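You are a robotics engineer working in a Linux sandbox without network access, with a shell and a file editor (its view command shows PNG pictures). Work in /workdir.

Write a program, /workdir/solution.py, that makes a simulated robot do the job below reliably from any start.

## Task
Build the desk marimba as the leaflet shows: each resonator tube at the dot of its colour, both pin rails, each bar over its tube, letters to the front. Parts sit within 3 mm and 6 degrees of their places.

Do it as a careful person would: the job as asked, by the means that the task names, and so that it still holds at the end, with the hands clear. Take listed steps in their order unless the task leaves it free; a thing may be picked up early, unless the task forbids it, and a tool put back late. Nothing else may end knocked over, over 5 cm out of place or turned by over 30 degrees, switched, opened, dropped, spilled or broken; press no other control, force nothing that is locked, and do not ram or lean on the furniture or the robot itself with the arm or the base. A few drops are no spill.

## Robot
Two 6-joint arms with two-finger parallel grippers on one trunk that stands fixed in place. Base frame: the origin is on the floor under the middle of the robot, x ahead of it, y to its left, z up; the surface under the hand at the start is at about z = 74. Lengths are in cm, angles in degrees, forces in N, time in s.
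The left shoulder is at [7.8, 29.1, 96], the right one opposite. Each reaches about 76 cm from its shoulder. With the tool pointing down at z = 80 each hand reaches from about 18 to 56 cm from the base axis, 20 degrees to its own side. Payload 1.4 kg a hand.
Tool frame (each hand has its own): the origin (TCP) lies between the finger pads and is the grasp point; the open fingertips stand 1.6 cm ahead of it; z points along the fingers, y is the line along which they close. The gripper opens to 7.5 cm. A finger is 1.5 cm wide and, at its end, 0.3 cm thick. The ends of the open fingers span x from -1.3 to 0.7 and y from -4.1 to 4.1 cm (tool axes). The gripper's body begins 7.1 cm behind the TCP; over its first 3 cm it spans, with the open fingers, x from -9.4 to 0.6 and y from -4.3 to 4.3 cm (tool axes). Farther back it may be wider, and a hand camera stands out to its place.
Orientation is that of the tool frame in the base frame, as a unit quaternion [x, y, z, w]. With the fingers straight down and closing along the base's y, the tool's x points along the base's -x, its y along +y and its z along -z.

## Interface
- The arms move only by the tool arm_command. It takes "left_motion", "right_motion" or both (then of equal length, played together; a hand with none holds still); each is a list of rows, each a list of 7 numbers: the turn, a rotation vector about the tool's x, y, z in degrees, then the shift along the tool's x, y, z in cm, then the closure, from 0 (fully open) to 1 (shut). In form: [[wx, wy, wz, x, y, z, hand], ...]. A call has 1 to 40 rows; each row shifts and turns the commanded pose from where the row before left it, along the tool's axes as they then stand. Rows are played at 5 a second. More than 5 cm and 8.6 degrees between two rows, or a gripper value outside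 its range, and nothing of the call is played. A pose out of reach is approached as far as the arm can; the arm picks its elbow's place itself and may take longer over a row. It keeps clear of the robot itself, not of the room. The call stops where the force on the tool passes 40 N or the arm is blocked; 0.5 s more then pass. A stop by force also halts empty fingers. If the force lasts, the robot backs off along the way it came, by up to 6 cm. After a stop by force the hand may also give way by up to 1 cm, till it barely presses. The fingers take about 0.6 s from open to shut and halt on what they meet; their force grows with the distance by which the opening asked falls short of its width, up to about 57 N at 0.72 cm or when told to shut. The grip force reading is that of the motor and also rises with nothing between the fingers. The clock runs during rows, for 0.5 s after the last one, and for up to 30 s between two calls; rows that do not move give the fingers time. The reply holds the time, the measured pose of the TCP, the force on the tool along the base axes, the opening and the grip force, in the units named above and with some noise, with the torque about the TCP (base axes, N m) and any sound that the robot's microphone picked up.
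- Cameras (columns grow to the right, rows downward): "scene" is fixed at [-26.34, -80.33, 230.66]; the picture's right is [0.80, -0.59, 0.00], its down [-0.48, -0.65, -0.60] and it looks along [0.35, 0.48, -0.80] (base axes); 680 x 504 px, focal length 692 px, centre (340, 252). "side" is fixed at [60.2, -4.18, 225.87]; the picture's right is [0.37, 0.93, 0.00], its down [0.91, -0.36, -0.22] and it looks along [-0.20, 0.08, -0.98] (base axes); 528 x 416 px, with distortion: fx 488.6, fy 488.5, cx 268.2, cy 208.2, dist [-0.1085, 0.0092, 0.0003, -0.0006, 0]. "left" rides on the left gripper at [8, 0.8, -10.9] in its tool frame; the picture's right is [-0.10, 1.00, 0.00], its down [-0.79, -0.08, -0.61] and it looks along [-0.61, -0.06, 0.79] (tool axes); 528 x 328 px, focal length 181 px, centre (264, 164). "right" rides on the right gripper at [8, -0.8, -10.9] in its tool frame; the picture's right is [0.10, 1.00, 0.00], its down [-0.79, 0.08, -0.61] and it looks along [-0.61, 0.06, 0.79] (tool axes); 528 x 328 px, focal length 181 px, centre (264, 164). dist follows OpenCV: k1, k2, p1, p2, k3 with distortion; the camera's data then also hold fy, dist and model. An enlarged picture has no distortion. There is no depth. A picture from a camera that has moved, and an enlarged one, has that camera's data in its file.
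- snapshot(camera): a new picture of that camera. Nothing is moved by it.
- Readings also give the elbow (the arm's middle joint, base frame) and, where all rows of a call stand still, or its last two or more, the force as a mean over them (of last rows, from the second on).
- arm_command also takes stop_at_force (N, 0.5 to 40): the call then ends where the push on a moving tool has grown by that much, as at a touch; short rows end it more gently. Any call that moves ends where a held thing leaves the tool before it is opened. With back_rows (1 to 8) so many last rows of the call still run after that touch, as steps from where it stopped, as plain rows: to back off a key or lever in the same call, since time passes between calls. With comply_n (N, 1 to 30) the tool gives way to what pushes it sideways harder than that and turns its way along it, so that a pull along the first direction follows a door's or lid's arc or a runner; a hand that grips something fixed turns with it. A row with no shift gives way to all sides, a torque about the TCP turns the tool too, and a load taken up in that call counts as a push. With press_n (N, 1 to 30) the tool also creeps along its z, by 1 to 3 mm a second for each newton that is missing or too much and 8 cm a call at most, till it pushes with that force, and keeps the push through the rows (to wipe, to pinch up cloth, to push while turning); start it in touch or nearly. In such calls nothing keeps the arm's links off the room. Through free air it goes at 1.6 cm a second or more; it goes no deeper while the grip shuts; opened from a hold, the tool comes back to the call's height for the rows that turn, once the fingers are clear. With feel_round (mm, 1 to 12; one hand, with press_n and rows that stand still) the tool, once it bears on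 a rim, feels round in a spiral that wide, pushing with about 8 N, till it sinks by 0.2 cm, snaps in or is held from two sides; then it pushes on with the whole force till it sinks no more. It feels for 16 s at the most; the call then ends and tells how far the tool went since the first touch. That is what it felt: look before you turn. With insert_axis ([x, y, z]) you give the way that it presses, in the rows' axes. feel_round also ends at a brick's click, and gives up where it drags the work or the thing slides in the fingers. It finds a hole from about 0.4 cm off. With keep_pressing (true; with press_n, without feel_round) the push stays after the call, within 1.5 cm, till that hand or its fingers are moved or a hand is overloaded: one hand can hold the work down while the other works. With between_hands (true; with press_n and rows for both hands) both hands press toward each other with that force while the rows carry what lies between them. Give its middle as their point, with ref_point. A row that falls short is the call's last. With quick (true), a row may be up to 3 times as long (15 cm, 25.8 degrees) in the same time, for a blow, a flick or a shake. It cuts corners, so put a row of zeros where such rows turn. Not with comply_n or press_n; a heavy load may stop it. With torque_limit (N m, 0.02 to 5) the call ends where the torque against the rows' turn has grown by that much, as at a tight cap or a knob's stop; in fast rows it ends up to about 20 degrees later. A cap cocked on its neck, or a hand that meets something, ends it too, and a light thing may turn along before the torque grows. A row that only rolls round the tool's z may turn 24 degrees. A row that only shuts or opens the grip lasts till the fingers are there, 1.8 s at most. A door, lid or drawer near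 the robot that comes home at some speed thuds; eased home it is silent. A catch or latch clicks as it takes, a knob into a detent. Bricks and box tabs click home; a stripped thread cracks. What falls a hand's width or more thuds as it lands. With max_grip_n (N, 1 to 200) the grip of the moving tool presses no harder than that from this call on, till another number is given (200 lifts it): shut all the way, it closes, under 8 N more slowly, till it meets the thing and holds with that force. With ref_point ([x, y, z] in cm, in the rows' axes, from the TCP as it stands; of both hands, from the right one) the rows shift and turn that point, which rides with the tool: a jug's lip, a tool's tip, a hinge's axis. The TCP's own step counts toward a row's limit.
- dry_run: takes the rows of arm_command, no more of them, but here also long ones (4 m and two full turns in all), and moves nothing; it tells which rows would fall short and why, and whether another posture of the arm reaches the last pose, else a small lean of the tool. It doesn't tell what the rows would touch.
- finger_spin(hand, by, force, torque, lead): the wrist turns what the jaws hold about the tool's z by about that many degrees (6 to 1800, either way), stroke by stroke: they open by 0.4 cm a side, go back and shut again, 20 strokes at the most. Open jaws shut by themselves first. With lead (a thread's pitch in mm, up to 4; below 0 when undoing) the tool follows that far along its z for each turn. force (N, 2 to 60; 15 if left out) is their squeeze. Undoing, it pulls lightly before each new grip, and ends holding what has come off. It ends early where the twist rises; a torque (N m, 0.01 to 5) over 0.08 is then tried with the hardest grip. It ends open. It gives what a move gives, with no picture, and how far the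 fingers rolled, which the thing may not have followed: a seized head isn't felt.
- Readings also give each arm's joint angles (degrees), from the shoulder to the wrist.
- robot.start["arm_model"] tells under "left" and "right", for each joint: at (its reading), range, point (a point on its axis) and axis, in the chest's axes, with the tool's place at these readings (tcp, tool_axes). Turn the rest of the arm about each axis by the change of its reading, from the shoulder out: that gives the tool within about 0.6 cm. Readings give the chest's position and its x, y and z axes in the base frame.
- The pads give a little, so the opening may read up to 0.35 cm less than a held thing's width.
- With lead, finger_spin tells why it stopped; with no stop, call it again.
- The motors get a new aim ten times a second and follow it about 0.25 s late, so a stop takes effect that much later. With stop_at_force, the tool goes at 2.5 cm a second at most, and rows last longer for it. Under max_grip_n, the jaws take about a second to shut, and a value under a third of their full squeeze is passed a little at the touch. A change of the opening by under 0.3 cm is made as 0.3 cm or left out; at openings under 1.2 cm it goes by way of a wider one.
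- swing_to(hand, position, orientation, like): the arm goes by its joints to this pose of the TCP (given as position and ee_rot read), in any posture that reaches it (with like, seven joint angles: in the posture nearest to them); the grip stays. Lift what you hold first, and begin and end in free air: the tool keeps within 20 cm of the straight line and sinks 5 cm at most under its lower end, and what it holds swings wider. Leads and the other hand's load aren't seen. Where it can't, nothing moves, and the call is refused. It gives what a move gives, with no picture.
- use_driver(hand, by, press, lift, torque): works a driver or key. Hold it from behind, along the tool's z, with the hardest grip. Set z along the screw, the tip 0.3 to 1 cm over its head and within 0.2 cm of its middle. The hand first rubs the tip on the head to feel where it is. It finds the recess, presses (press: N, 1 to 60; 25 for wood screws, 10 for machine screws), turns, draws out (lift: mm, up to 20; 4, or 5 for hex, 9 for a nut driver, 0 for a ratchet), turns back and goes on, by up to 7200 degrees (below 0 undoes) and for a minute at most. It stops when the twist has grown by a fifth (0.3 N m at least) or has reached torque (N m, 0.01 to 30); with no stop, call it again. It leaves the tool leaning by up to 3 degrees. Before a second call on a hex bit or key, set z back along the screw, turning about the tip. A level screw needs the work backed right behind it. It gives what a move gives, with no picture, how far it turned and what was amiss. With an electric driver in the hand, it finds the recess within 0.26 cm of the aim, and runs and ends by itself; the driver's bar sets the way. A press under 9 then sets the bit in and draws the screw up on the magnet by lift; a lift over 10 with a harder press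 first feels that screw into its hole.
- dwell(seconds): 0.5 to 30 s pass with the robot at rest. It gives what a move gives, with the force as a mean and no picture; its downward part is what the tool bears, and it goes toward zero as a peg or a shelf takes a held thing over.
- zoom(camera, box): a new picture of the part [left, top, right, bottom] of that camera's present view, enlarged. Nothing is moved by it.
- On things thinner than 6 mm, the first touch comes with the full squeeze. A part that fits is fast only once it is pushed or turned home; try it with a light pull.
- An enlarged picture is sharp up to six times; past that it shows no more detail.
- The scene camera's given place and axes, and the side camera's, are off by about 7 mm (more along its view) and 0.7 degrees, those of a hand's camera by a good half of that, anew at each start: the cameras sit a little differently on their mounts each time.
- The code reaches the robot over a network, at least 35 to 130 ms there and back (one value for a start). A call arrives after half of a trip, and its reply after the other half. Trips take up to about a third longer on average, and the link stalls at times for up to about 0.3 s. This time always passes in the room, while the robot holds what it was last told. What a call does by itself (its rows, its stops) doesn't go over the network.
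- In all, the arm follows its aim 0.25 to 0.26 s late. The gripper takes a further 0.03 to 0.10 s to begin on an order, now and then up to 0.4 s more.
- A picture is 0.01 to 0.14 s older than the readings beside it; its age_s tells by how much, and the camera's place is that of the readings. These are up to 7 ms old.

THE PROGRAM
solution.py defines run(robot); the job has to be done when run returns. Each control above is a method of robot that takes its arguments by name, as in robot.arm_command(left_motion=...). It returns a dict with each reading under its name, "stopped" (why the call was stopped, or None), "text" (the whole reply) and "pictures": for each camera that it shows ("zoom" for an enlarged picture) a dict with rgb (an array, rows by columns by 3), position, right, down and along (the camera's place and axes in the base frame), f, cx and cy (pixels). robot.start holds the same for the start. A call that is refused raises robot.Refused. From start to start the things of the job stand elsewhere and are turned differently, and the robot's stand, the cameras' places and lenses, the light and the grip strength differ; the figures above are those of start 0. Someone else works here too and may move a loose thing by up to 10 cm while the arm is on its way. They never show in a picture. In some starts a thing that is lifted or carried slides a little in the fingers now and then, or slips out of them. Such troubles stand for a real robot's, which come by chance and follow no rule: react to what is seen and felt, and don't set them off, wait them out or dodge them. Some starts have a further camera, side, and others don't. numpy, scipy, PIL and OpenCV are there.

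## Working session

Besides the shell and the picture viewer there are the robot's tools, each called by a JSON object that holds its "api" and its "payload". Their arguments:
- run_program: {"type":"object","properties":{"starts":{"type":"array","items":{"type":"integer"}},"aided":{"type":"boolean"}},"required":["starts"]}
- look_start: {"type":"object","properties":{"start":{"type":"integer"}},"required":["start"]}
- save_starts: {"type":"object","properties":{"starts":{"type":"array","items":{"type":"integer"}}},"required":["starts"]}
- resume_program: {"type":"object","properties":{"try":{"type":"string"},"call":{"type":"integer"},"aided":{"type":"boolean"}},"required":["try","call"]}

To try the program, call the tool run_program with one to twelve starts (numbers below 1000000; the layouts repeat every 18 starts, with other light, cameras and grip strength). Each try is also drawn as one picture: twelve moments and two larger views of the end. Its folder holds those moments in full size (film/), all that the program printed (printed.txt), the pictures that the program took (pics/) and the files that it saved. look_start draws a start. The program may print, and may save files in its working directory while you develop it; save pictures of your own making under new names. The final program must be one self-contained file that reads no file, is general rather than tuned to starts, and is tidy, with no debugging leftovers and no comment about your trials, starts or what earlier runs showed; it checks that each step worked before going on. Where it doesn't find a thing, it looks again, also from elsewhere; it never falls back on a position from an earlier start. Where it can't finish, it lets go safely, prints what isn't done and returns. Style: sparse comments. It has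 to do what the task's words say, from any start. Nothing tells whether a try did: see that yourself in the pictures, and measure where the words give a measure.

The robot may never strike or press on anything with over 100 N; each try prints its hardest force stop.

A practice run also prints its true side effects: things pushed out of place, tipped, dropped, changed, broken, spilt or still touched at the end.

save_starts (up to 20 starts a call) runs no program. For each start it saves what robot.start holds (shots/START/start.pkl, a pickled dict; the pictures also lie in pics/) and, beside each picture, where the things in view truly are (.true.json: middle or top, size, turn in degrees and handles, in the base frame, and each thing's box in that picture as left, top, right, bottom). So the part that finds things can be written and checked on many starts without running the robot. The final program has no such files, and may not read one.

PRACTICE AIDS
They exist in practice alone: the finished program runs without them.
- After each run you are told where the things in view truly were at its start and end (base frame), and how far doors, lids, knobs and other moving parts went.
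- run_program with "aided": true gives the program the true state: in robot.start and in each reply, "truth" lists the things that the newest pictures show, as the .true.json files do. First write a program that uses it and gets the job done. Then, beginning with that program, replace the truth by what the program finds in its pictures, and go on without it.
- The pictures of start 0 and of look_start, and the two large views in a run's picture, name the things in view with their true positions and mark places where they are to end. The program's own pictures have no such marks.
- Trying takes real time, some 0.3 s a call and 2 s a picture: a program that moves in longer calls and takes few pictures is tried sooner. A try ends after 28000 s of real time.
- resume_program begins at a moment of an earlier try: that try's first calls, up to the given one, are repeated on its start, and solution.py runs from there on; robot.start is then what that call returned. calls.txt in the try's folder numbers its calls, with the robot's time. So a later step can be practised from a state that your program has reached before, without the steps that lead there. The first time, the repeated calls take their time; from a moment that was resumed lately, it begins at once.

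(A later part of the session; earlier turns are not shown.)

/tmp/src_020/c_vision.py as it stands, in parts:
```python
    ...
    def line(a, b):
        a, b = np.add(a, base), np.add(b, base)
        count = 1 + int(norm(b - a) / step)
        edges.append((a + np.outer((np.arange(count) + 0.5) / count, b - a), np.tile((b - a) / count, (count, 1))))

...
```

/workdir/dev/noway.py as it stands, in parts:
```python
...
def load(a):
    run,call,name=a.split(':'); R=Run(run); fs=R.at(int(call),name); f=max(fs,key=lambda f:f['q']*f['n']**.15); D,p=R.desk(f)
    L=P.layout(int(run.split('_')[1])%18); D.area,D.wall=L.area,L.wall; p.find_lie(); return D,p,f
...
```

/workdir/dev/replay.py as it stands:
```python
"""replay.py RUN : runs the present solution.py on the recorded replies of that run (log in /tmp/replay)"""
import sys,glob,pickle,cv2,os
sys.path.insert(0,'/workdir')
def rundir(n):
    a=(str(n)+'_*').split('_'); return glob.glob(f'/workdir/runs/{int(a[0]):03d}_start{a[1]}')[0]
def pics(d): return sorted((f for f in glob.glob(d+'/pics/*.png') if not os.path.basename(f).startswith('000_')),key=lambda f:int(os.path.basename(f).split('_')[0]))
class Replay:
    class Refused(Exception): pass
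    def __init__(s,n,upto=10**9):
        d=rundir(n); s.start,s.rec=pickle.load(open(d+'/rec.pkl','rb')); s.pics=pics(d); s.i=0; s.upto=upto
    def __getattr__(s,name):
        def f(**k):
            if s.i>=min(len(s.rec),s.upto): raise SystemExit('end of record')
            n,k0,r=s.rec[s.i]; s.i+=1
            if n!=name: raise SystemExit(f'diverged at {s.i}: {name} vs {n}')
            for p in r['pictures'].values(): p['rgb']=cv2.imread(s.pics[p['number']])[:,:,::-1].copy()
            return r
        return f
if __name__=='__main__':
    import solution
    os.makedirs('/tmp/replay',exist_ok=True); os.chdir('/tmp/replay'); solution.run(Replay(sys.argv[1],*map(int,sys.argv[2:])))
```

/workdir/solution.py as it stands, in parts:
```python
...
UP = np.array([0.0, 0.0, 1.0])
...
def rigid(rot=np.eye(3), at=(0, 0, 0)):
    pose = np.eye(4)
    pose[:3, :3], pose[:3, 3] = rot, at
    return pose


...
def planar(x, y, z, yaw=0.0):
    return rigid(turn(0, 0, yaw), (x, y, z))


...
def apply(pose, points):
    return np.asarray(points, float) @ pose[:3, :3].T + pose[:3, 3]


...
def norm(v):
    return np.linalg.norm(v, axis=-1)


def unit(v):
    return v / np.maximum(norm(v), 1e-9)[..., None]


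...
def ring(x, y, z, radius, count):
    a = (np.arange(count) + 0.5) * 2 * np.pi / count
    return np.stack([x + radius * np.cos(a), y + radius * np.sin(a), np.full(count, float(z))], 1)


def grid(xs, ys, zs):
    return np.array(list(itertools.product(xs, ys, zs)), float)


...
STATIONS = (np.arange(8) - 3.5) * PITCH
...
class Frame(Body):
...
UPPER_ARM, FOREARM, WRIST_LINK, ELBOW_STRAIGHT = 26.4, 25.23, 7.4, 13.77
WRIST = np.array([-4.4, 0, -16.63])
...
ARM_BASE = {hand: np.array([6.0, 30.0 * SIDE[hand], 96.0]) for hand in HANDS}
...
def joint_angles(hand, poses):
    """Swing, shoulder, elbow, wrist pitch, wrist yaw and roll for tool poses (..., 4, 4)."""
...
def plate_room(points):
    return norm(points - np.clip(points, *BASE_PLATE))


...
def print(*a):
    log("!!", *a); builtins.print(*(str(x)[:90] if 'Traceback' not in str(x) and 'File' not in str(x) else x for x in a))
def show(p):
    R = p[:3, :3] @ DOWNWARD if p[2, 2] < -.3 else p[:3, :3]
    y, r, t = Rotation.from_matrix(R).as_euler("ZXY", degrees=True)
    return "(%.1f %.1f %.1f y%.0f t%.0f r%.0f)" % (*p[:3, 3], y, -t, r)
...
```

```bash
cd /workdir; cat dev/data.py; cat dev/ed.py; cat dev/ov.py; cat dev/debug.py; cat dev/build.py
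```

```text
"""helpers on recorded runs"""
import sys,pickle,cv2,numpy as np,functools,glob
sys.path[:0]=['/workdir','/workdir/dev']
from replay import rundir,pics
import solution as S
S.note_fit=lambda *a:None
class Run:
    def __init__(s,name):
        s.name=name; d=rundir(name); s.P=pics(d); s.F=pickle.load(open(d+'/fits.pkl','rb')); s.start,s.rec=pickle.load(open(d+'/rec.pkl','rb'))
        if int(name.split('_')[0])<=13:
            Q=S.planar(0,0,0,-90); cv=lambda L:[(k,p@Q if k[2]==S.FELT else p) for k,p in L]
            for f in s.F:
                f['others']=cv(f['others']); f['bodies']=f['bodies'][:1]+cv(f['bodies'][1:])
                if 'rail' in f['name']: f['pose']=f['pose']@Q
        s.meta={p['number']:p for _,_,r in s.rec for p in r['pictures'].values()}
    def view(s,n,pose,white,hidden):
        v=S.View({**s.meta[n],'rgb':cv2.imread(s.P[n])[:,:,::-1]},pose,white)
        for h in hidden: cv2.fillConvexPoly(v.free,h,0)
        return v
    def views(s,f): return [s.view(*v) for v in f['views']]
    def at(s,call,name=''):
        c=min((f['call'] for f in s.F if name in f['name']),key=lambda c:abs(c-call))
        return [f for f in s.F if f['call']==c and name in f['name']]
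    def desk(s,f):
        """the map as it was at that fit"""
        D=S.Desk(); body=next(b for b in [D.frame,*D.parts] if b.name==f['name']); used={body}
        def take(k):
            b=next(b for b in [D.frame,*D.parts] if S._KEY(b.solids)[1:]==k[1:] and b not in used); used.add(b); return b
        for k,p in f['others']: take(k).pose=p
        body.pose=f['pose']
        for k,p in f['bodies'][1:]:
            b=take(k); b.pose=f['pose']@p
        if D.frame.pose is not None:
            a,b=D.rails
            near=lambda x,y: x.pose is not None and np.linalg.norm((D.frame.pose@y.seat-x.pose)[:3,3])<.01
            if near(a,b) or near(b,a): a.pose,b.pose=b.pose,a.pose; body={a:b,b:a}.get(body,body)
            for b in D.parts: b.seated=near(b,b)
        return D,body
def draw(v,bodies,others,sc=1,box=None,text=''):
    im=np.clip(v.rgb[...,::-1]*170,0,255).astype(np.uint8); im=(255*(im/255.)**.75).astype(np.uint8)
    ed=S.visible_edges(v,bodies,others); Q=v.project(ed.points); o=np.zeros(2)
    if box:
        c=(Q.min(0)+Q.max(0))/2; h=np.ptp(Q,axis=0).max()/2+8; sc=box/2/h; o=c-h
        im=cv2.warpAffine(im,np.array([[sc,0,(.5-o[0])*sc-.5],[0,sc,(.5-o[1])*sc-.5]]),(box,box),flags=cv2.INTER_CUBIC)
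    else: im=cv2.resize(im,None,fx=sc,fy=sc,interpolation=cv2.INTER_CUBIC)
    if len(Q):
        off,su=S.match_edges(v,ed,3)
        for q,e,s in zip((Q-o)*sc,off,su):
            cv2.circle(im,(int((q[0]-.5)*16),int((q[1]-.5)*16)),16,(0,255,0) if s>.12 and abs(e)<1.2 else (0,255,255) if s>.12 else (0,0,255),-1,cv2.LINE_AA,4)
    cv2.putText(im,text,(3,12),0,.4,(255,255,0)); return im
def sheet(ims,cols):
    while len(ims)%cols: ims.append(ims[0]*0)
    cv2.imwrite('/tmp/a.png',np.vstack([np.hstack(ims[i:i+cols]) for i in range(0,len(ims),cols)]))
def sub(f,*pairs):
    import glob
    f=glob.glob('/workdir/src/'+f+'_*.py')[0] if len(f)==1 else f
    s=open(f).read()
    for a,b in zip(pairs[::2],pairs[1::2]):
        if isinstance(a,tuple):
            i=s.index(a[0]); j=s.index(a[1],i) if a[1] else len(s); s=s[:i]+(b[:-len(a[1])] if a[1] and b.endswith(a[1]) else b)+s[j:]
        else:
            assert a in s,a; s=s.replace(a,b)
    open(f,'w').write(s)
"""ov.py RUN cols scale call[:name[:view]] ... : overlays of the recorded fits -> /tmp/a.png"""
import sys,pickle,cv2,numpy as np
sys.path[:0]=['/workdir','/workdir/dev']
from replay import *; import solution as S
d=rundir(sys.argv[1]); cols=int(sys.argv[2]); sc=float(sys.argv[3]); P=pics(d); F=pickle.load(open(d+'/fits.pkl','rb')); start,rec=pickle.load(open(d+'/rec.pkl','rb'))
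meta={p['number']:p for _,_,r in rec for p in r['pictures'].values()}
D=S.Desk(); SOL={S._KEY(b.solids)[1:]:b.solids for b in [D.frame,*D.parts]}
def view(n,pose,white,hidden):
    v=S.View({**meta[n],'rgb':cv2.imread(P[n])[:,:,::-1]},pose,white)
    for h in hidden: cv2.fillConvexPoly(v.free,h,0)
    return v
ims=[]
for a in sys.argv[4:]:
    a=a.split(':')+['','']; call=min((f['call'] for f in F if a[1] in f['name']),key=lambda c:abs(c-int(a[0]))); fs=[f for f in F if f['call']==call and a[1] in f['name']]
    best={}
    for f in fs:
        if f['name'] not in best or f['q']>=best[f['name']]['q']: best[f['name']]=f
    for vi in ([int(a[2])] if a[2] else range(len(fs[0]['views']))):
        im=cv2.resize(cv2.imread(P[fs[0]['views'][vi][0]]),None,fx=sc,fy=sc,interpolation=cv2.INTER_CUBIC)
        for h in fs[0]['views'][vi][3]: cv2.polylines(im,[(h*sc).astype(np.int32)],True,(255,128,0))
        for f in best.values():
            v=view(*f['views'][vi]); ed=S.visible_edges(v,[(SOL[k[1:]],f['pose']@p) for k,p in f['bodies']],[(SOL[k[1:]],p) for k,p in f['others']]); X=ed.points
            if not len(X): continue
            off,su=S.match_edges(v,ed,3)
            for q,e,s in zip(v.project(X),off,su):
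                cv2.circle(im,(int((q[0]*sc-.5)*16),int((q[1]*sc-.5)*16)),14,(0,255,0) if s>.12 and abs(e)<1.2 else (0,255,255) if s>.12 else (0,0,255),-1,cv2.LINE_AA,4)
        cv2.putText(im,f"{call} "+' '.join(f"{f['name']} {f['q']:.2f}" for f in best.values()),(3,12),0,.4,(255,255,0)); ims.append(im)
while len(ims)%cols: ims.append(ims[0]*0)
cv2.imwrite('/tmp/a.png',np.vstack([np.hstack(ims[i:i+cols]) for i in range(0,len(ims),cols)]))


# ================= development only
import pickle, time, traceback, builtins
np.set_printoptions(precision=2, suppress=True, linewidth=250)
_T0 = time.time(); _LOG = None; _REC = None; FITS = []; GO_ON = False; MAX_CALLS = 1400
def log(*a):
    if _LOG: builtins.print("%4d %4.0fs" % (len(_REC.rec), time.time() - _T0), *a, file=_LOG, flush=True)
def print(*a):
    log("!!", *a); builtins.print(*(str(x)[:90] if 'Traceback' not in str(x) and 'File' not in str(x) else x for x in a))
def show(p):
    R = p[:3, :3] @ DOWNWARD if p[2, 2] < -.3 else p[:3, :3]
    y, r, t = Rotation.from_matrix(R).as_euler("ZXY", degrees=True)
    return "(%.1f %.1f %.1f y%.0f t%.0f r%.0f)" % (*p[:3, 3], y, -t, r)
def log_map(job):
    log("map", *(f"{b.name} {show(b.pose)};" for b in job.desk.known()))
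def note_fit(views, body, bodies, others, found):
    FITS.append(dict(call=len(_REC.rec), name=body.name, views=[(v.number, v.pose, v.white, v.hidden) for v in views],
                     bodies=[(_KEY(s), p) for s, p in bodies], others=[(_KEY(s), p) for s, p in others], pose=found.pose, q=found.quality, n=found.count))
def _KEY(s): return (len(s), int(s[0].material), int(s[1].material))
_view_init = View.__init__
def _vi(self, picture, pose, white, hidden=()):
    _view_init(self, picture, pose, white, hidden); self.number = picture.get("number"); self.white = white
    self.hidden = [cv2.convexHull(np.clip(self.project(c), -1e4, 1e4).astype(np.int32)) for c in hidden]
View.__init__ = _vi
class Recorder:
    def __init__(s, robot):
        s.r = robot; s.start = robot.start; s.Refused = robot.Refused; s.rec = []; s.npic = 0
    def __getattr__(s, name):
        def f(**k):
            if len(s.rec) > MAX_CALLS: raise KeyboardInterrupt
            r = getattr(s.r, name)(**k)
            keep = {a: b for a, b in r.items() if a != "pictures"}; keep["pictures"] = {}
            for c, p in (r.get("pictures") or {}).items():
                p["number"] = s.npic; s.npic += 1; keep["pictures"][c] = {a: b for a, b in p.items() if a != "rgb"}
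            s.rec.append((name, k, keep))
            for line in r["text"].splitlines():
                if any(w in line.lower() for w in ("sound", "heard", "thud", "short", "stopped", "leant", "struck")): log("TEXT", line[:250])
            return r
        return f
_run = run
def run(robot):
    global _LOG, _REC
    _LOG = open("log.txt", "w"); _REC = Recorder(robot)
    try:
        _run(_REC)
    except KeyboardInterrupt:
        print("CUT")
    except Exception:
        print(traceback.format_exc()[-700:])
    finally:
        pickle.dump((robot.start, _REC.rec), open("rec.pkl", "wb")); pickle.dump(FITS, open("fits.pkl", "wb"))
        log("cpu", time.process_time())
import glob,sys,re
src=''.join(open(f).read().rstrip('\n')+'\n\n\n' for f in sorted(glob.glob('/workdir/src/*.py'))).rstrip('\n')+'\n'
if 'final' in sys.argv:
    src=''.join(l for l in src.splitlines(True) if not l.rstrip().endswith('#dbg'))
else:
    src+=open('/workdir/dev/debug.py').read()+'KINDS=%r\n'%([a for a in sys.argv[1:] if not a.endswith('.py')] or ['tube','rail','bar'],)
    for a in sys.argv[1:]:
        if a.endswith('.py'): src+=open(a).read()
open('/workdir/solution.py','w').write(src); compile(src,'s','exec'); print(src.count('\n'),'lines')
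```

```bash
cd /workdir; cat > dev/forces.py <<'EOF'
"""forces.py thr RUNNO... : calls at which a hand felt more than thr N"""
import sys,pickle,glob; sys.path[:0]=['/workdir','/workdir/dev']
from solution import *
import builtins; print=builtins.print
thr=float(sys.argv[1])
for n in sys.argv[2:]:
  for d in sorted(glob.glob('/workdir/runs/%03d_*'%int(n))):
    try: rec=pickle.load(open(d+'/rec.pkl','rb'))[1]
    except Exception: continue
    last=-9
    for i,(name,k,r) in enumerate(rec):
        if name!='arm_command': continue
        h='left' if 'left_motion' in k else 'right'; F=np.array(r[h+'_ft_force'])
        if norm(F)>thr and i>last+6:
            last=i
            T=rigid(Rotation.from_quat(r[h+'_ee_rot']).as_matrix(),r[h+'_position']); M=np.array(r[h+'_wrist_torque'])*100
            q=joint_angles(h,T); w=apply(T,WRIST); out=unit((w-ARM_BASE[h])*(1,1,0)); p=np.radians(q[1:4].sum()); j4=w-WRIST_LINK*(np.sin(p)*out+np.cos(p)*UP)
            print(d[14:],i+1,h[0],show(T),'gap',r[h+'_finger_gap'],'F',F.round(),'lev',(np.cross(F,M)/(F@F)).round(),'q',q.round(),'j4',j4.round(1),'pr %.1f'%plate_room(j4))
EOF
python3 dev/forces.py 20 20 | cut -c1-220
```

```text
(no output)
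```

```bash
cd /workdir; python3 - <<'EOF'
import pickle,sys
sys.path[:0]=['/workdir','/workdir/dev']
rec=pickle.load(open('/workdir/runs/020_start3/rec.pkl','rb'))[1]
print(len(rec)); print(rec[635][0], {k:v for k,v in rec[635][2].items() if k not in('pictures',)})
EOF
grep -n "^def glob\|glob" solution.py | head
```

```text
721
arm_command {'stopped': None, 'text': "clock: 984.9\nleft_position: [21.98, 38.11, 80.77]\nleft_ee_rot: [0.124, 0.906, 0.035, -0.403]\nleft_ft_force: [-4.0, 0.9, 11.5]\nleft_wrist_torque: [-0.05, 0.33, 0.03]\nleft_finger_gap: 3.36\nleft_grasp_force: 39.1\nleft_joint angles: [-8.4, 47.0, 0.0, 109.8, 69.0, 105.4, -17.3]\nleft_elbow: [27.08, 33.1, 114.01]\nright_position: [25.91, -37.84, 97.58]\nright_ee_rot: [-0.003, 1.0, -0.019, 0.015]\nright_ft_force: [-0.1, -0.3, 1.3]\nright_wrist_torque: [0.01, -0.06, 0.04]\nright_finger_gap: 5.34\nright_grasp_force: 0.1\nright_joint angles: [-16.8, -5.8, 0.0, 110.8, 72.6, 91.6, -17.2]\nright_elbow: [5.39, -29.8, 122.3]\nleft joints allow a turn about the tool's z of: [100.0, -140.0]\nthe left forearm leant on something, up to 38 N\nchest position: [-0.09, -0.03, 96.02]\nchest axes: [[1.0, 0.0, 0.0009], [0.0, 1.0, 0.0005], [-0.0009, -0.0005, 1.0]]\nhardest press of base, trunk or arm so far: 38 N", 'clock': 984.9, 'left_position': [21.98, 38.11, 80.77], 'left_ee_rot': [0.124, 0.906, 0.035, -0.403], 'left_ft_force': [-4.0, 0.9, 11.5], 'left_wrist_torque': [-0.05, 0.33, 0.03], 'left_finger_gap': 3.36, 'left_grasp_force': 39.1, 'left_joint angles': [-8.4, 47.0, 0.0, 109.8, 69.0, 105.4, -17.3], 'left_elbow': [27.08, 33.1, 114.01], 'right_position': [25.91, -37.84, 97.58], 'right_ee_rot': [-0.003, 1.0, -0.019, 0.015], 'right_ft_force': [-0.1, -0.3, 1.3], 'right_wrist_torque': [0.01, -0.06, 0.04], 'right_finger_gap':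 5.34, 'right_grasp_force': 0.1, 'right_joint angles': [-16.8, -5.8, 0.0, 110.8, 72.6, 91.6, -17.2], 'right_elbow': [5.39, -29.8, 122.3], "left joints allow a turn about the tool's z of": [100.0, -140.0], 'the left forearm leant on something, up to 38 N': '', 'chest position': [-0.09, -0.03, 96.02], 'chest axes': [[1.0, 0.0, 0.0009], [0.0, 1.0, 0.0005], [-0.0009, -0.0005, 1.0]], 'hardest press of base, trunk or arm so far': '38 N', 'truth': [{'name': 'marimba frame', 'centre': [50.0, 16.1, 78.9], 'size': [37.0, 15.2, 9.8], 'yaw': -88.0, 'tilt': 0, 'foot_top_z': [74.0, 83.8]}, {'name': 'resonator tube', 'centre': [49.4, 30.5, 79.1], 'size': [3.6, 3.6, 7.4], 'yaw': 109.0, 'tilt': 0, 'foot_top_z': [75.4, 82.8]}, {'name': 'tone bar', 'centre': [43.5, -16.3, 74.7], 'size': [3.4, 20.5, 1.5], 'yaw': -90.0, 'tilt': 0, 'foot_top_z': [74.0, 75.5]}, {'name': 'resonator tube', 'centre': [49.5, 26.4, 79.6], 'size': [3.6, 3.6, 6.5], 'yaw': -82.0, 'tilt': 0, 'foot_top_z': [76.3, 82.8]}, {'name': 'tone bar', 'centre': [46.7, 45.2, 74.7], 'size': [3.4, 19.8, 1.5], 'yaw': -92.0, 'tilt': 0, 'foot_top_z': [74.0, 75.5]}, {'name': 'resonator tube', 'centre': [49.9, 22.3, 80.0], 'size': [3.6, 3.6, 5.7], 'yaw': -179.0, 'tilt': 0, 'foot_top_z': [77.1, 82.8]}, {'name': 'tone bar', 'centre': [44.4, 51.6, 74.7], 'size': [3.4, 19.1, 1.5], 'yaw': -87.0, 'tilt': 0, 'foot_top_z': [74.0, 75.5]}, {'name': 'resonator tube', 'centre': [49.9, 18.1, 80.1], 'size': [3.6, 3.6, 5.3], 'yaw': -141.0, 'tilt': 0, 'foot_top_z': [77.5, 82.8]}, {'name': 'tone bar', 'centre': [43.2, -29.0, 74.7], 'size': [3.4, 18.4, 1.5], 'yaw': -100.0, 'tilt': 0, 'foot_top_z': [74.0, 75.5]}, {'name': 'resonator tube', 'centre': [50.0, 14.1, 80.5], 'size': [3.6, 3.6, 4.6], 'yaw': 78.0, 'tilt': 0, 'foot_top_z': [78.2, 82.8]}, {'name': 'tone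 bar', 'centre': [50.0, -10.1, 74.7], 'size': [3.4, 17.7, 1.5], 'yaw': -96.0, 'tilt': 0, 'foot_top_z': [74.0, 75.5]}, {'name': 'resonator tube', 'centre': [50.2, 10.1, 80.8], 'size': [3.6, 3.6, 4.0], 'yaw': -86.0, 'tilt': 0, 'foot_top_z': [78.8, 82.8]}, {'name': 'tone bar', 'centre': [51.3, 58.6, 74.7], 'size': [3.4, 17.0, 1.5], 'yaw': -98.0, 'tilt': 0, 'foot_top_z': [74.0, 75.5]}, {'name': 'resonator tube', 'centre': [50.3, 5.9, 81.0], 'size': [3.6, 3.6, 3.5], 'yaw': -131.0, 'tilt': 0, 'foot_top_z': [79.3, 82.8]}, {'name': 'tone bar', 'centre': [44.5, 38.5, 74.7], 'size': [3.4, 16.3, 1.5], 'yaw': -90.0, 'tilt': 0, 'foot_top_z': [74.0, 75.5]}, {'name': 'resonator tube', 'centre': [20.7, 38.3, 78.1], 'size': [3.6, 3.6, 3.3], 'yaw': 121.0, 'tilt': 6, 'foot_top_z': [76.2, 80.0]}]}
1696:    global _LOG, _REC
```

```bash
cd /workdir; cat > dev/leant.py <<'EOF'
"""leant.py RUNNO... : calls at which a link leant on something or a move was stopped"""
import sys,pickle,glob; sys.path[:0]=['/workdir','/workdir/dev']
from solution import *
import builtins; print=builtins.print
for n in sys.argv[1:]:
  for d in sorted(glob.glob('/workdir/runs/%03d_*'%int(n))):
    rec=pickle.load(open(d+'/rec.pkl','rb'))[1]
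    for i,(name,k,r) in enumerate(rec):
        if name!='arm_command': continue
        h='left' if 'left_motion' in k else 'right'; F=np.array(r[h+'_ft_force'])
        L=[l for l in r['text'].splitlines() if 'leant' in l or 'struck' in l]
        if L or r['stopped']:
            T=rigid(Rotation.from_quat(r[h+'_ee_rot']).as_matrix(),r[h+'_position'])
            q=joint_angles(h,T); w=apply(T,WRIST); out=unit((w-ARM_BASE[h])*(1,1,0)); p=np.radians(q[1:4].sum()); j4=w-WRIST_LINK*(np.sin(p)*out+np.cos(p)*UP)
            print(d[14:],i+1,h[0],show(T),'F',F.round(),'q',q.round(),'w',w.round(1),'j4',j4.round(1),L[0][4:].replace('leant on something, up to','') if L else '',(r['stopped'] or '')[:40])
EOF
python3 dev/leant.py 20 | sed -E 's/ +/ /g' | cut -c1-220
```

```text
020_start11 500 l (19.3 26.4 80.1 y26 t-25 r4) F [ 2. -2. 12.] q [ 1. 22. 136. 47. -7. -24.] w [29.7 30.3 93.2] j4 [32.8 30.4 99.9] stopped in row 4 (left hand): the force 
020_start11 575 r (25.6 -31.5 78.9 y76 t-39 r0) F [-0. 0. 2.] q [ 27. 35. 130. 43. -28. -41.] w [ 29. -18.1 89.1] j4 [ 32.1 -16.5 95.6] right forearm 13 N stopped in row 6 (right hand): the arm w
020_start11 576 r (25.7 -31.5 90.9 y76 t-38 r-0) F [ 1. -0. -2.] q [ 27. 13. 124. 70. -28. -42.] w [ 29. -18.2 101.2] j4 [ 32. -16.6 107.8] right forearm 5 N 
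020_start12 322 r (22.7 -20.3 78.2 y-15 t-46 r-1) F [-1. 0. 1.] q [ 11. 50. 108. 64. 18. 20.] w [ 37.2 -24.1 86.7] j4 [ 42.1 -23.2 92.1] right forearm 7 N 
020_start12 323 r (22.7 -20.2 78.3 y-15 t-46 r-1) F [ 1. -1. -1.] q [ 11. 50. 108. 64. 18. 20.] w [ 37.2 -24.1 86.7] j4 [ 42.1 -23.1 92.1] right forearm 5 N 
020_start12 324 r (22.9 -20.2 82.8 y-15 t-45 r-1) F [ 2. 1. -2.] q [ 11. 42. 109. 71. 18. 20.] w [ 37.2 -24.1 91.5] j4 [ 42. -23.1 97.1] right forearm 6 N 
020_start12 385 l (31.1 20.4 90.2 y-79 t30 r-4) F [-1. 2. -1.] q [-11. -2. 125. 49. -29. 65.] w [ 31.5 25. 106.7] j4 [ 30.4 25.2 114.1] stopped in row 8 (left hand): the held t
020_start13 61 l (20.9 48.8 84.2 y43 t13 r1) F [-0. 0. -2.] q [ 51. -1. 138. 30. -1. 7.] w [ 21.5 49. 101.4] j4 [ 20.4 47.7 108.6] stopped in row 3 (left hand): the held t
020_start3 590 r (41.0 -8.7 91.2 y79 t26 r-1) F [-3. -1. -1.] q [ 28. 22. 94. 46. 19. -49.] w [ 40.1 -11.8 108.1] j4 [ 38.2 -12.9 115.1] stopped in row 12 (right hand): the held
020_start3 636 l (22.0 38.1 80.8 y-15 t-48 r-2) F [-4. 1. 12.] q [ 8. 47. 110. 69. 15. 17.] w [36.8 34.5 88.7] j4 [42.1 35.3 93.9] left forearm 38 N 
020_start3 637 l (22.0 38.1 80.8 y-15 t-48 r-2) F [-4. -1. 11.] q [ 8. 47. 110. 69. 15. 17.] w [36.8 34.6 88.7] j4 [42.1 35.3 93.8] left forearm 38 N 
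020_start3 638 l (22.4 38.2 83.0 y-14 t-44 r-1) F [ 2. 1. -2.] q [ 9. 40. 111. 70. 15. 17.] w [36.7 34.6 91.9] j4 [41.6 35.4 97.4] left forearm 36 N 
020_start6 602 r (25.7 -24.7 78.7 y31 t-38 r2) F [-3. -1. 6.] q [ 21. 48. 104. 66. -5. -9.] w [ 37.7 -17.9 89. ] j4 [ 42. -16.3 94.8] right forearm 25 N 
020_start6 603 r (25.6 -24.7 78.8 y31 t-39 r2) F [-2. 0. 8.] q [ 21. 48. 104. 67. -4. -9.] w [ 37.8 -18. 89. ] j4 [ 42.1 -16.4 94.7] right forearm 26 N 
020_start6 604 r (25.9 -24.7 82.2 y31 t-37 r2) F [ 1. 1. -2.] q [ 21. 42. 104. 71. -5. -9.] w [ 37.8 -18.1 92.8] j4 [ 42. -16.5 98.6] right forearm 25 N 
```

```bash
cd /workdir; python3 - <<'EOF'
import sys,pickle,glob; sys.path[:0]=['/workdir','/workdir/dev']
from solution import *
import builtins; print=builtins.print
F=Frame()
pts=np.vstack([grid(np.linspace(s.x-s.half[0],s.x+s.half[0],2+int(s.half[0]*3)),np.linspace(s.y-s.half[1],s.y+s.half[1],2+int(s.half[1]*3)),[s.high]) for s in F.solids]+[ring(x,0,8.84,1.8,12) for x in STATIONS[:6]])
for n,c,h in(('11',575,'right'),('12',322,'right'),('3',636,'left'),('6',602,'right')):
    rec=pickle.load(open('/workdir/runs/020_start%s/rec.pkl'%n,'rb'))[1]; r=rec[c-1][2]
    fr=next(t for x in rec[c-1::-1] for t in x[2].get('truth',[]) if 'frame' in t['name'])
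    T=rigid(Rotation.from_quat(r[h+'_ee_rot']).as_matrix(),r[h+'_position'])
    q=joint_angles(h,T); w=apply(T,WRIST); out=unit((w-ARM_BASE[h])*(1,1,0)); p=np.radians(q[1:4].sum())
    fw=np.sin(p)*out+np.cos(p)*UP; hinge=-np.cos(p)*out+np.sin(p)*UP
    P=apply(planar(*fr['centre'][:2],74,fr['yaw']),pts)-w; L=np.c_[P@hinge,P@fw,P@np.cross(UP,out)]
    d=norm(L-np.clip(L,(0,0,0),(7,0,0))); i=np.argsort(d)[:2]
    print(n,fr['centre'],fr['yaw'],'nearest (hinge,forward,side)',*L[i].round(1))
EOF
python3 - <<'EOF'
import cv2,json
im=cv2.imread('/workdir/start0/pics/000_scene.png'); print(im.shape)
cv2.imwrite('/tmp/a.png',cv2.resize(im[90:330,150:470],None,fx=3,fy=3,interpolation=cv2.INTER_CUBIC))
EOF
```

```text
11 [44.4, 0.7, 78.9] -102.0 nearest (hinge,forward,side) [ 9.1  1.1 -1.4] [ 9.5  0.9 -0.9]
12 [47.9, -0.7, 78.9] -87.0 nearest (hinge,forward,side) [ 8.  -1.   3.5] [ 8.5 -1.5  3.4]
3 [50.0, 16.1, 78.9] -88.0 nearest (hinge,forward,side) [ 8.2  1.2 -0.9] [ 8.7  0.7 -1. ]
6 [44.9, 4.7, 78.9] -112.0 nearest (hinge,forward,side) [7.8 0.5 2.5] [8.  0.7 2.5]
(504, 680, 3)
```

View /tmp/a.png

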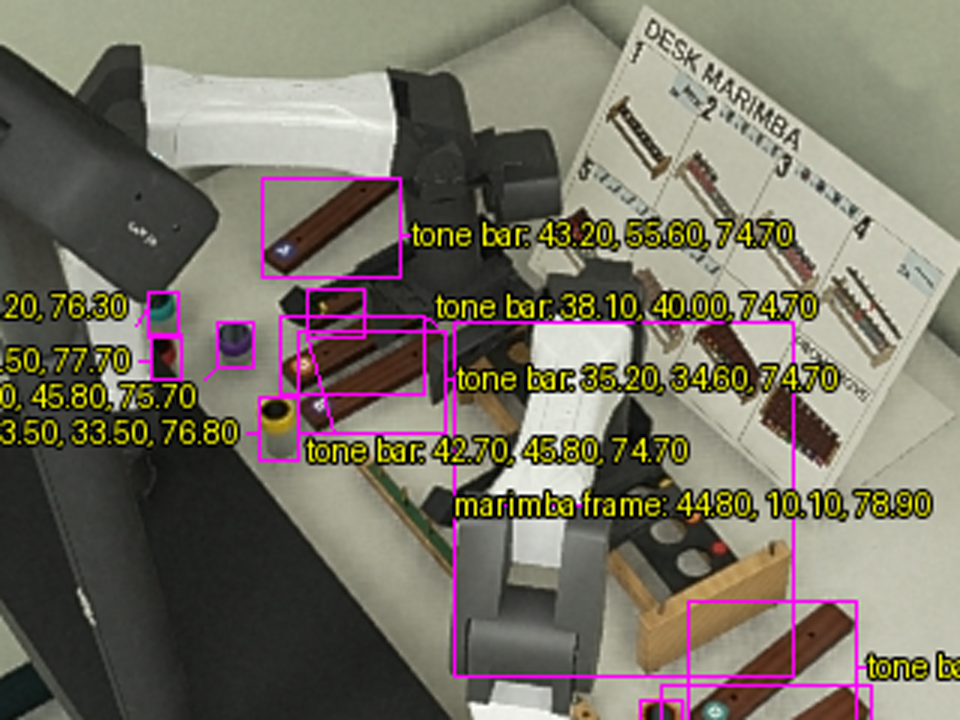

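```bash
cd /workdir; ls shots | head -30; ls shots/0 shots/0/pics; python3 - <<'EOF'
import json,glob
for f in glob.glob('/workdir/shots/0/**/*scene*.true.json',recursive=True):
    d=json.load(open(f)); 
    L=d if isinstance(d,list) else d.get('things',d)
    print(sorted(set(t['name'] for t in L)))
EOF
python3 dev/leant.py 15 16 17 18 19 | grep -v "the held" | sed -E 's/ +/ /g' | cut -c1-200
```

```text
0
1
10
11
12
13
14
15
16
17
2
3
4
5
6
7
8
9
shots/0:
pics
start.pkl

shots/0/pics:
000_left.json
000_left.png
000_left.true.json
000_right.json
000_right.png
000_right.true.json
000_scene.json
000_scene.png
000_scene.true.json
000_side.json
000_side.png
000_side.true.json
['marimba frame', 'resonator tube', 'tone bar']
015_start7 210 l (18.6 46.6 87.6 y109 t-0 r-0) F [ 1. 0. -2.] q [ 62. -3. 132. 51. -0. -47.] w [ 17.1 50.8 104.2] j4 [ 17.1 50.8 111.6] left forearm 25 N stopped in row 4 (left hand): the arm wa
015_start8 1119 r (52.8 1.5 88.8 y22 t28 r-1) F [-7. -5. 10.] q [35. 56. 44. 52. -7. 11.] w [ 49.1 0.2 105.5] j4 [ 46.3 -1.8 112.1] stopped in row 3 (right hand): the force
015_start8 1143 r (53.2 1.7 88.9 y22 t29 r-1) F [-6. -5. 10.] q [35. 57. 43. 51. -7. 11.] w [ 49.2 0.3 105.5] j4 [ 46.3 -1.7 112. ] stopped in row 3 (right hand): the force
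017_start0 1311 l (37.4 19.3 78.7 y18 t67 r5) F [-0. 2. 4.] q [-40. 30. 155. -54. 53. -29.] w [24.8 14.2 89.2] j4 [20.5 17.8 94. ] stopped in row 9 (left hand): the force 
017_start0 1315 l (37.1 20.2 78.9 y20 t68 r5) F [ 0. 0. -2.] q [-40. 29. 156. -54. 55. -30.] w [24.6 14.6 89.3] j4 [20.3 18.1 94.1] stopped in row 9 (left hand): the force 
017_start0 1319 l (37.4 19.9 78.7 y20 t67 r5) F [0. 1. 2.] q [-39. 29. 155. -53. 54. -30.] w [25. 14.4 89.2] j4 [20.7 17.9 94.1] stopped in row 9 (left hand): the force 
017_start1 388 r (24.1 -18.0 77.4 y-76 t-47 r-1) F [ 0. -1. 4.] q [ -7. 38. 140. 24. 43. 61.] w [ 28. -32.6 85.5] j4 [ 30.8 -33. 92.4] stopped in row 1 (right hand): the force
017_start12 1371 l (28.8 22.5 76.0 y92 t12 r-18) F [-2. 0. 5.] q [ -22. 8. 159. 1. 18. -113.] w [23.4 23.1 92.3] j4 [22. 23.7 99.6] stopped in row 4 (left hand): the force 
017_start12 1388 l (28.3 22.6 76.0 y92 t12 r-16) F [-2. 1. 5.] q [ -21. 8. 158. 3. 17. -113.] w [23.5 23.3 92.5] j4 [22.3 23.8 99.8] stopped in row 4 (left hand): the force 
017_start12 1405 l (28.2 22.5 76.0 y92 t12 r-16) F [-2. 1. 5.] q [ -21. 8. 158. 3. 17. -113.] w [23.4 23.3 92.5] j4 [22.2 23.8 99.8] stopped in row 4 (left hand): the force 
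017_start12 1423 l (28.6 24.9 76.0 y93 t1 r-18) F [-3. -0. 3.] q [ -4. 7. 164. -8. 4. -97.] w [23.3 28.7 91.9] j4 [21.1 28.9 99. ] stopped in row 4 (left hand): the force 
017_start12 1441 l (28.6 24.9 76.0 y93 t1 r-17) F [-0. -0. -2.] q [ -4. 7. 163. -7. 3. -96.] w [23.5 28.8 92. ] j4 [21.4 28.9 99.1] stopped in row 4 (left hand): the force 
017_start3 123 l (31.9 44.5 81.6 y120 t-69 r4) F [-1. -1. 3.] q [ 59. 62. 96. 76. -53. -35.] w [23.4 59.3 83.4] j4 [26.5 64.5 87.7] left forearm 12 N 
017_start3 124 l (31.9 44.5 81.6 y120 t-69 r5) F [-1. -2. 4.] q [ 59. 62. 96. 76. -54. -35.] w [23.4 59.3 83.4] j4 [26.5 64.5 87.7] left forearm 13 N 
017_start3 125 l (32.0 44.6 85.7 y120 t-69 r4) F [ 0. 2. -1.] q [ 59. 55. 98. 80. -54. -36.] w [23.5 59.4 87.6] j4 [26.5 64.4 92.1] left forearm 13 N 
017_start3 1394 r (28.7 -3.8 78.0 y-60 t15 r1) F [-0. 0. 14.] q [ 49. 31. 113. 41. -14. 110.] w [28.5 -3.9 95.2] j4 [ 28.8 -3.5 102.6] stopped in row 14 (right hand): the forc
017_start3 1419 l (30.1 -12.6 76.4 y-57 t17 r21) F [-2. 3. 1.] q [-68. 57. 72. 36. 23. -4.] w [ 24.5 -15.3 92.4] j4 [ 23.8 -13.6 99.6] stopped in row 1 (left hand): the force 
017_start4 744 l (28.2 1.3 80.2 y-90 t2 r-6) F [ 1. -1. 14.] q [-54. 39. 94. 49. -6. 36.] w [30. -2.4 96.9] j4 [ 30.1 -2.6 104.3] stopped in row 5 (left hand): the force 
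017_start4 748 l (28.8 6.8 80.1 y-90 t2 r-5) F [-1. 1. 5.] q [-48. 32. 107. 44. -5. 42.] w [30.2 2.8 96.8] j4 [ 30.4 2.7 104.2] stopped in row 8 (left hand): the force 
017_start4 776 l (28.2 1.2 79.4 y-90 t22 r-6) F [-2. 1. 1.] q [-48. 28. 114. 24. -19. 39.] w [30.1 3.5 96.4] j4 [ 28.9 4.8 103.6] stopped in row 8 (left hand): the force 
017_start4 782 l (29.2 -0.8 76.7 y-90 t27 r-5) F [ 1. 4. 16.] q [-48. 33. 115. 14. -22. 38.] w [30.7 2.9 93.4] j4 [ 29.2 4.6 100.5] stopped in row 9 (left hand): the force 
017_start4 815 l (28.8 -1.7 80.3 y-90 t-7 r-3) F [-0. -2. 14.] q [-58. 51. 74. 63. 1. 32.] w [29.7 -8.1 96.3] j4 [ 30.3 -9. 103.6] stopped in row 5 (left hand): the force 
017_start4 822 l (28.9 4.2 79.2 y-91 t-11 r-3) F [-1. -0. 12.] q [-55. 45. 90. 56. 4. 36.] w [29.6 -3.4 94.6] j4 [ 30.4 -4.5 101.9] stopped in row 5 (left hand): the force 
017_start4 850 l (28.3 -2.2 79.6 y-90 t14 r-5) F [-1. 4. 6.] q [-54. 36. 99. 36. -12. 35.] w [29.8 -2.5 96.7] j4 [ 29.1 -1.6 104. ] stopped in row 8 (left hand): the force 
017_start4 854 l (28.7 3.5 79.2 y-90 t14 r-4) F [-2. 2. 6.] q [-48. 30. 111. 32. -12. 41.] w [30. 3.1 96.4] j4 [ 29.4 3.8 103.7] stopped in row 8 (left hand): the force 
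017_start4 885 l (28.7 1.1 80.0 y-90 t-11 r-4) F [-1. 0. 11.] q [-57. 49. 80. 62. 2. 34.] w [29.8 -6.3 95.5] j4 [ 30.6 -7.5 102.7] stopped in row 5 (left hand): the force 
017_start4 891 l (28.8 6.7 79.4 y-90 t-10 r-4) F [-1. -2. 12.] q [-52. 41. 96. 54. 3. 38.] w [30. -0.6 95. ] j4 [ 30.9 -1.7 102.2] stopped in row 5 (left hand): the force 
017_start4 1893 r (41.3 -17.1 75.6 y1 t57 r-2) F [-1. -0. 5.] q [ 29. 35. 150. -57. -23. 15.] w [ 29.8 -17. 88.4] j4 [ 24.6 -19.9 92.9] stopped in row 6 (right hand): the force
017_start6 1406 r (21.5 -1.0 79.5 y-0 t-43 r4) F [-2. -2. 6.] q [43. 59. 80. 73. 30. 33.] w [36. -1.7 88.6] j4 [38.9 1.1 94.9] right forearm 19 N 
017_start6 1407 r (21.5 -1.0 79.5 y-0 t-43 r4) F [-2. -2. 5.] q [43. 59. 80. 74. 30. 33.] w [36.1 -1.6 88.6] j4 [39. 1.1 94.9] right forearm 20 N 
017_start6 1408 r (21.5 -0.9 82.8 y0 t-42 r5) F [ 0. 0. -1.] q [43. 54. 81. 76. 30. 33.] w [35.9 -1.7 92.2] j4 [38.7 0.9 98.5] right forearm 21 N 
017_start6 1995 l (40.3 4.0 85.3 y52 t59 r-2) F [-1. 2. 5.] q [ -53. 52. 70. 80. 57. -118.] w [32.4 -5.2 97.6] j4 [ 34. -7.4 104.4] stopped in row 8 (left hand): the force 
017_start6 2000 l (39.2 2.2 84.5 y55 t52 r-3) F [-5. 0. 10.] q [ -53. 52. 68. 79. 49. -119.] w [32.6 -5.8 98.1] j4 [ 34.1 -7.8 105.1] stopped in row 8 (left hand): the force 
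017_start6 2005 l (39.0 1.6 84.3 y56 t50 r-3) F [-2. 1. 10.] q [ -53. 53. 67. 79. 47. -119.] w [32.7 -6.1 98.3] j4 [ 34.1 -8. 105.4] stopped in row 8 (left hand): the force 
017_start6 2593 l (39.2 34.7 75.7 y-1 t45 r-1) F [ 1. -0. -1.] q [ 12. 24. 153. -42. -10. 8.] w [30.5 35.1 90.6] j4 [25.5 34.1 95.9] stopped in row 6 (left hand): the force 
017_start6 4464 r (27.6 -36.1 75.8 y-60 t1 r7) F [-1. -1. 12.] q [-26. 18. 143. 14. 6. 34.] w [ 27.9 -40.8 92.3] j4 [ 27.3 -40.5 99.7] stopped in row 1 (right hand): the force
017_start7 1550 r (35.2 -34.7 78.6 y-90 t-5 r3) F [0. 1. 1.] q [-20. 24. 125. 30. 6. 69.] w [ 34.5 -40.6 94.7] j4 [ 34.4 -40.6 102.1] stopped in row 1 (right hand): the force
017_start7 3352 r (37.5 -22.2 76.5 y-2 t46 r3) F [ 1. -0. -0.] q [ 18. 21. 157. -42. -12. 16.] w [ 28.5 -22.7 91.2] j4 [ 23.6 -24.3 96.4] stopped in row 5 (right hand): the force
017_start7 3358 r (36.7 -22.2 76.5 y-3 t45 r4) F [ 2. 0. -1.] q [ 18. 20. 158. -41. -12. 18.] w [ 28. -22.7 91.4] j4 [ 23.2 -24.3 96.7] stopped in row 4 (right hand): the force
017_start7 3362 r (35.5 -22.6 76.5 y-3 t42 r3) F [ 2. -0. -1.] q [ 18. 17. 158. -36. -12. 18.] w [ 27.6 -23. 91.8] j4 [ 23. -24.5 97.4] stopped in row 8 (right hand): the force
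017_start7 4740 r (48.0 -10.3 80.8 y8 t39 r6) F [ 1. -0. 6.] q [ 26. 31. 114. -4. -7. 18.] w [ 41.2 -12.8 96.4] j4 [ 37. -14.9 102.1] stopped in row 8 (right hand): the force
017_start7 4744 r (48.9 -9.9 82.2 y8 t45 r6) F [ 1. -0. 4.] q [ 27. 29. 116. -10. -10. 18.] w [ 40.6 -12.5 97. ] j4 [ 36. -14.8 102.3] stopped in row 8 (right hand): the force
017_start7 4748 r (48.5 -10.2 82.0 y9 t44 r5) F [0. 1. 7.] q [ 27. 29. 117. -9. -9. 16.] w [ 40.4 -12.7 97. ] j4 [ 35.9 -15. 102.4] stopped in row 8 (right hand): the force
017_start8 4205 l (38.4 38.9 75.5 y2 t25 r-7) F [-2. -1. 6.] q [ 21. 27. 132. -0. -14. 15.] w [35.3 41. 92.3] j4 [32.7 40. 99.1] stopped in row 1 (left hand): the force 
018_start25 627 l (36.1 22.9 76.7 y-2 t11 r-10) F [-6. 7. 17.] q [ -8. 26. 126. 16. -9. -8.] w [37.5 25.8 93.6] j4 [ 35.9 26. 100.8] stopped in row 2 (left hand): the force 
018_start30 878 r (54.7 -20.4 83.2 y-0 t7 r12) F [ 3. -4. 16.] q [ 7. 61. 47. 64. 11. 9.] w [ 57. -24. 99.8] j4 [ 55.9 -24.1 107.2] stopped in row 4 (right hand): the force
```

```bash
cd /workdir; python3 - <<'EOF'
import cv2,json,numpy as np,os
ims=[]
for s in range(18):
    im=cv2.imread(f'/workdir/shots/{s}/pics/000_scene.png'); c=json.load(open(f'/workdir/shots/{s}/pics/000_scene.json'))
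    if s==0: print(c)
    P=np.array(c['position']); R=np.array([c['right'],c['down'],c['along']])
    # rectify onto the table: 2.5 px per cm, x up, y left
    xs=np.arange(110,10,-.4); ys=np.arange(70,-60,-.4)
    G=np.stack([*np.meshgrid(xs,ys,indexing='ij'),np.full((len(xs),len(ys)),74.)],-1)
    q=(G-P)@R.T; u=c['cx']+c['f']*q[...,0]/q[...,2]; v=c['cy']+c['f']*q[...,1]/q[...,2]
    r=cv2.remap(im,u.astype(np.float32),v.astype(np.float32),cv2.INTER_LINEAR)
    for x in(50,60,70,80): cv2.line(r,(0,int((110-x)/.4)),(324,int((110-x)/.4)),(0,255,255)); cv2.putText(r,str(x),(0,int((110-x)/.4)),0,.35,(0,0,255))
    cv2.putText(r,str(s),(3,12),0,.5,(255,255,0)); ims.append(r)
cv2.imwrite('/tmp/a.png',np.vstack([np.hstack([ims[i] for i in row]) for row in((0,3,6),(8,11,12))]))
EOF
```

```text
{'position': [-26.34, -80.33, 230.66], 'right': [0.8049, -0.5934, 0.0], 'down': [-0.4768, -0.6467, -0.5953], 'along': [0.3533, 0.4791, -0.8035], 'f': 692.4, 'cx': 340.0, 'cy': 252.0, 'age_s': 0.089}
```

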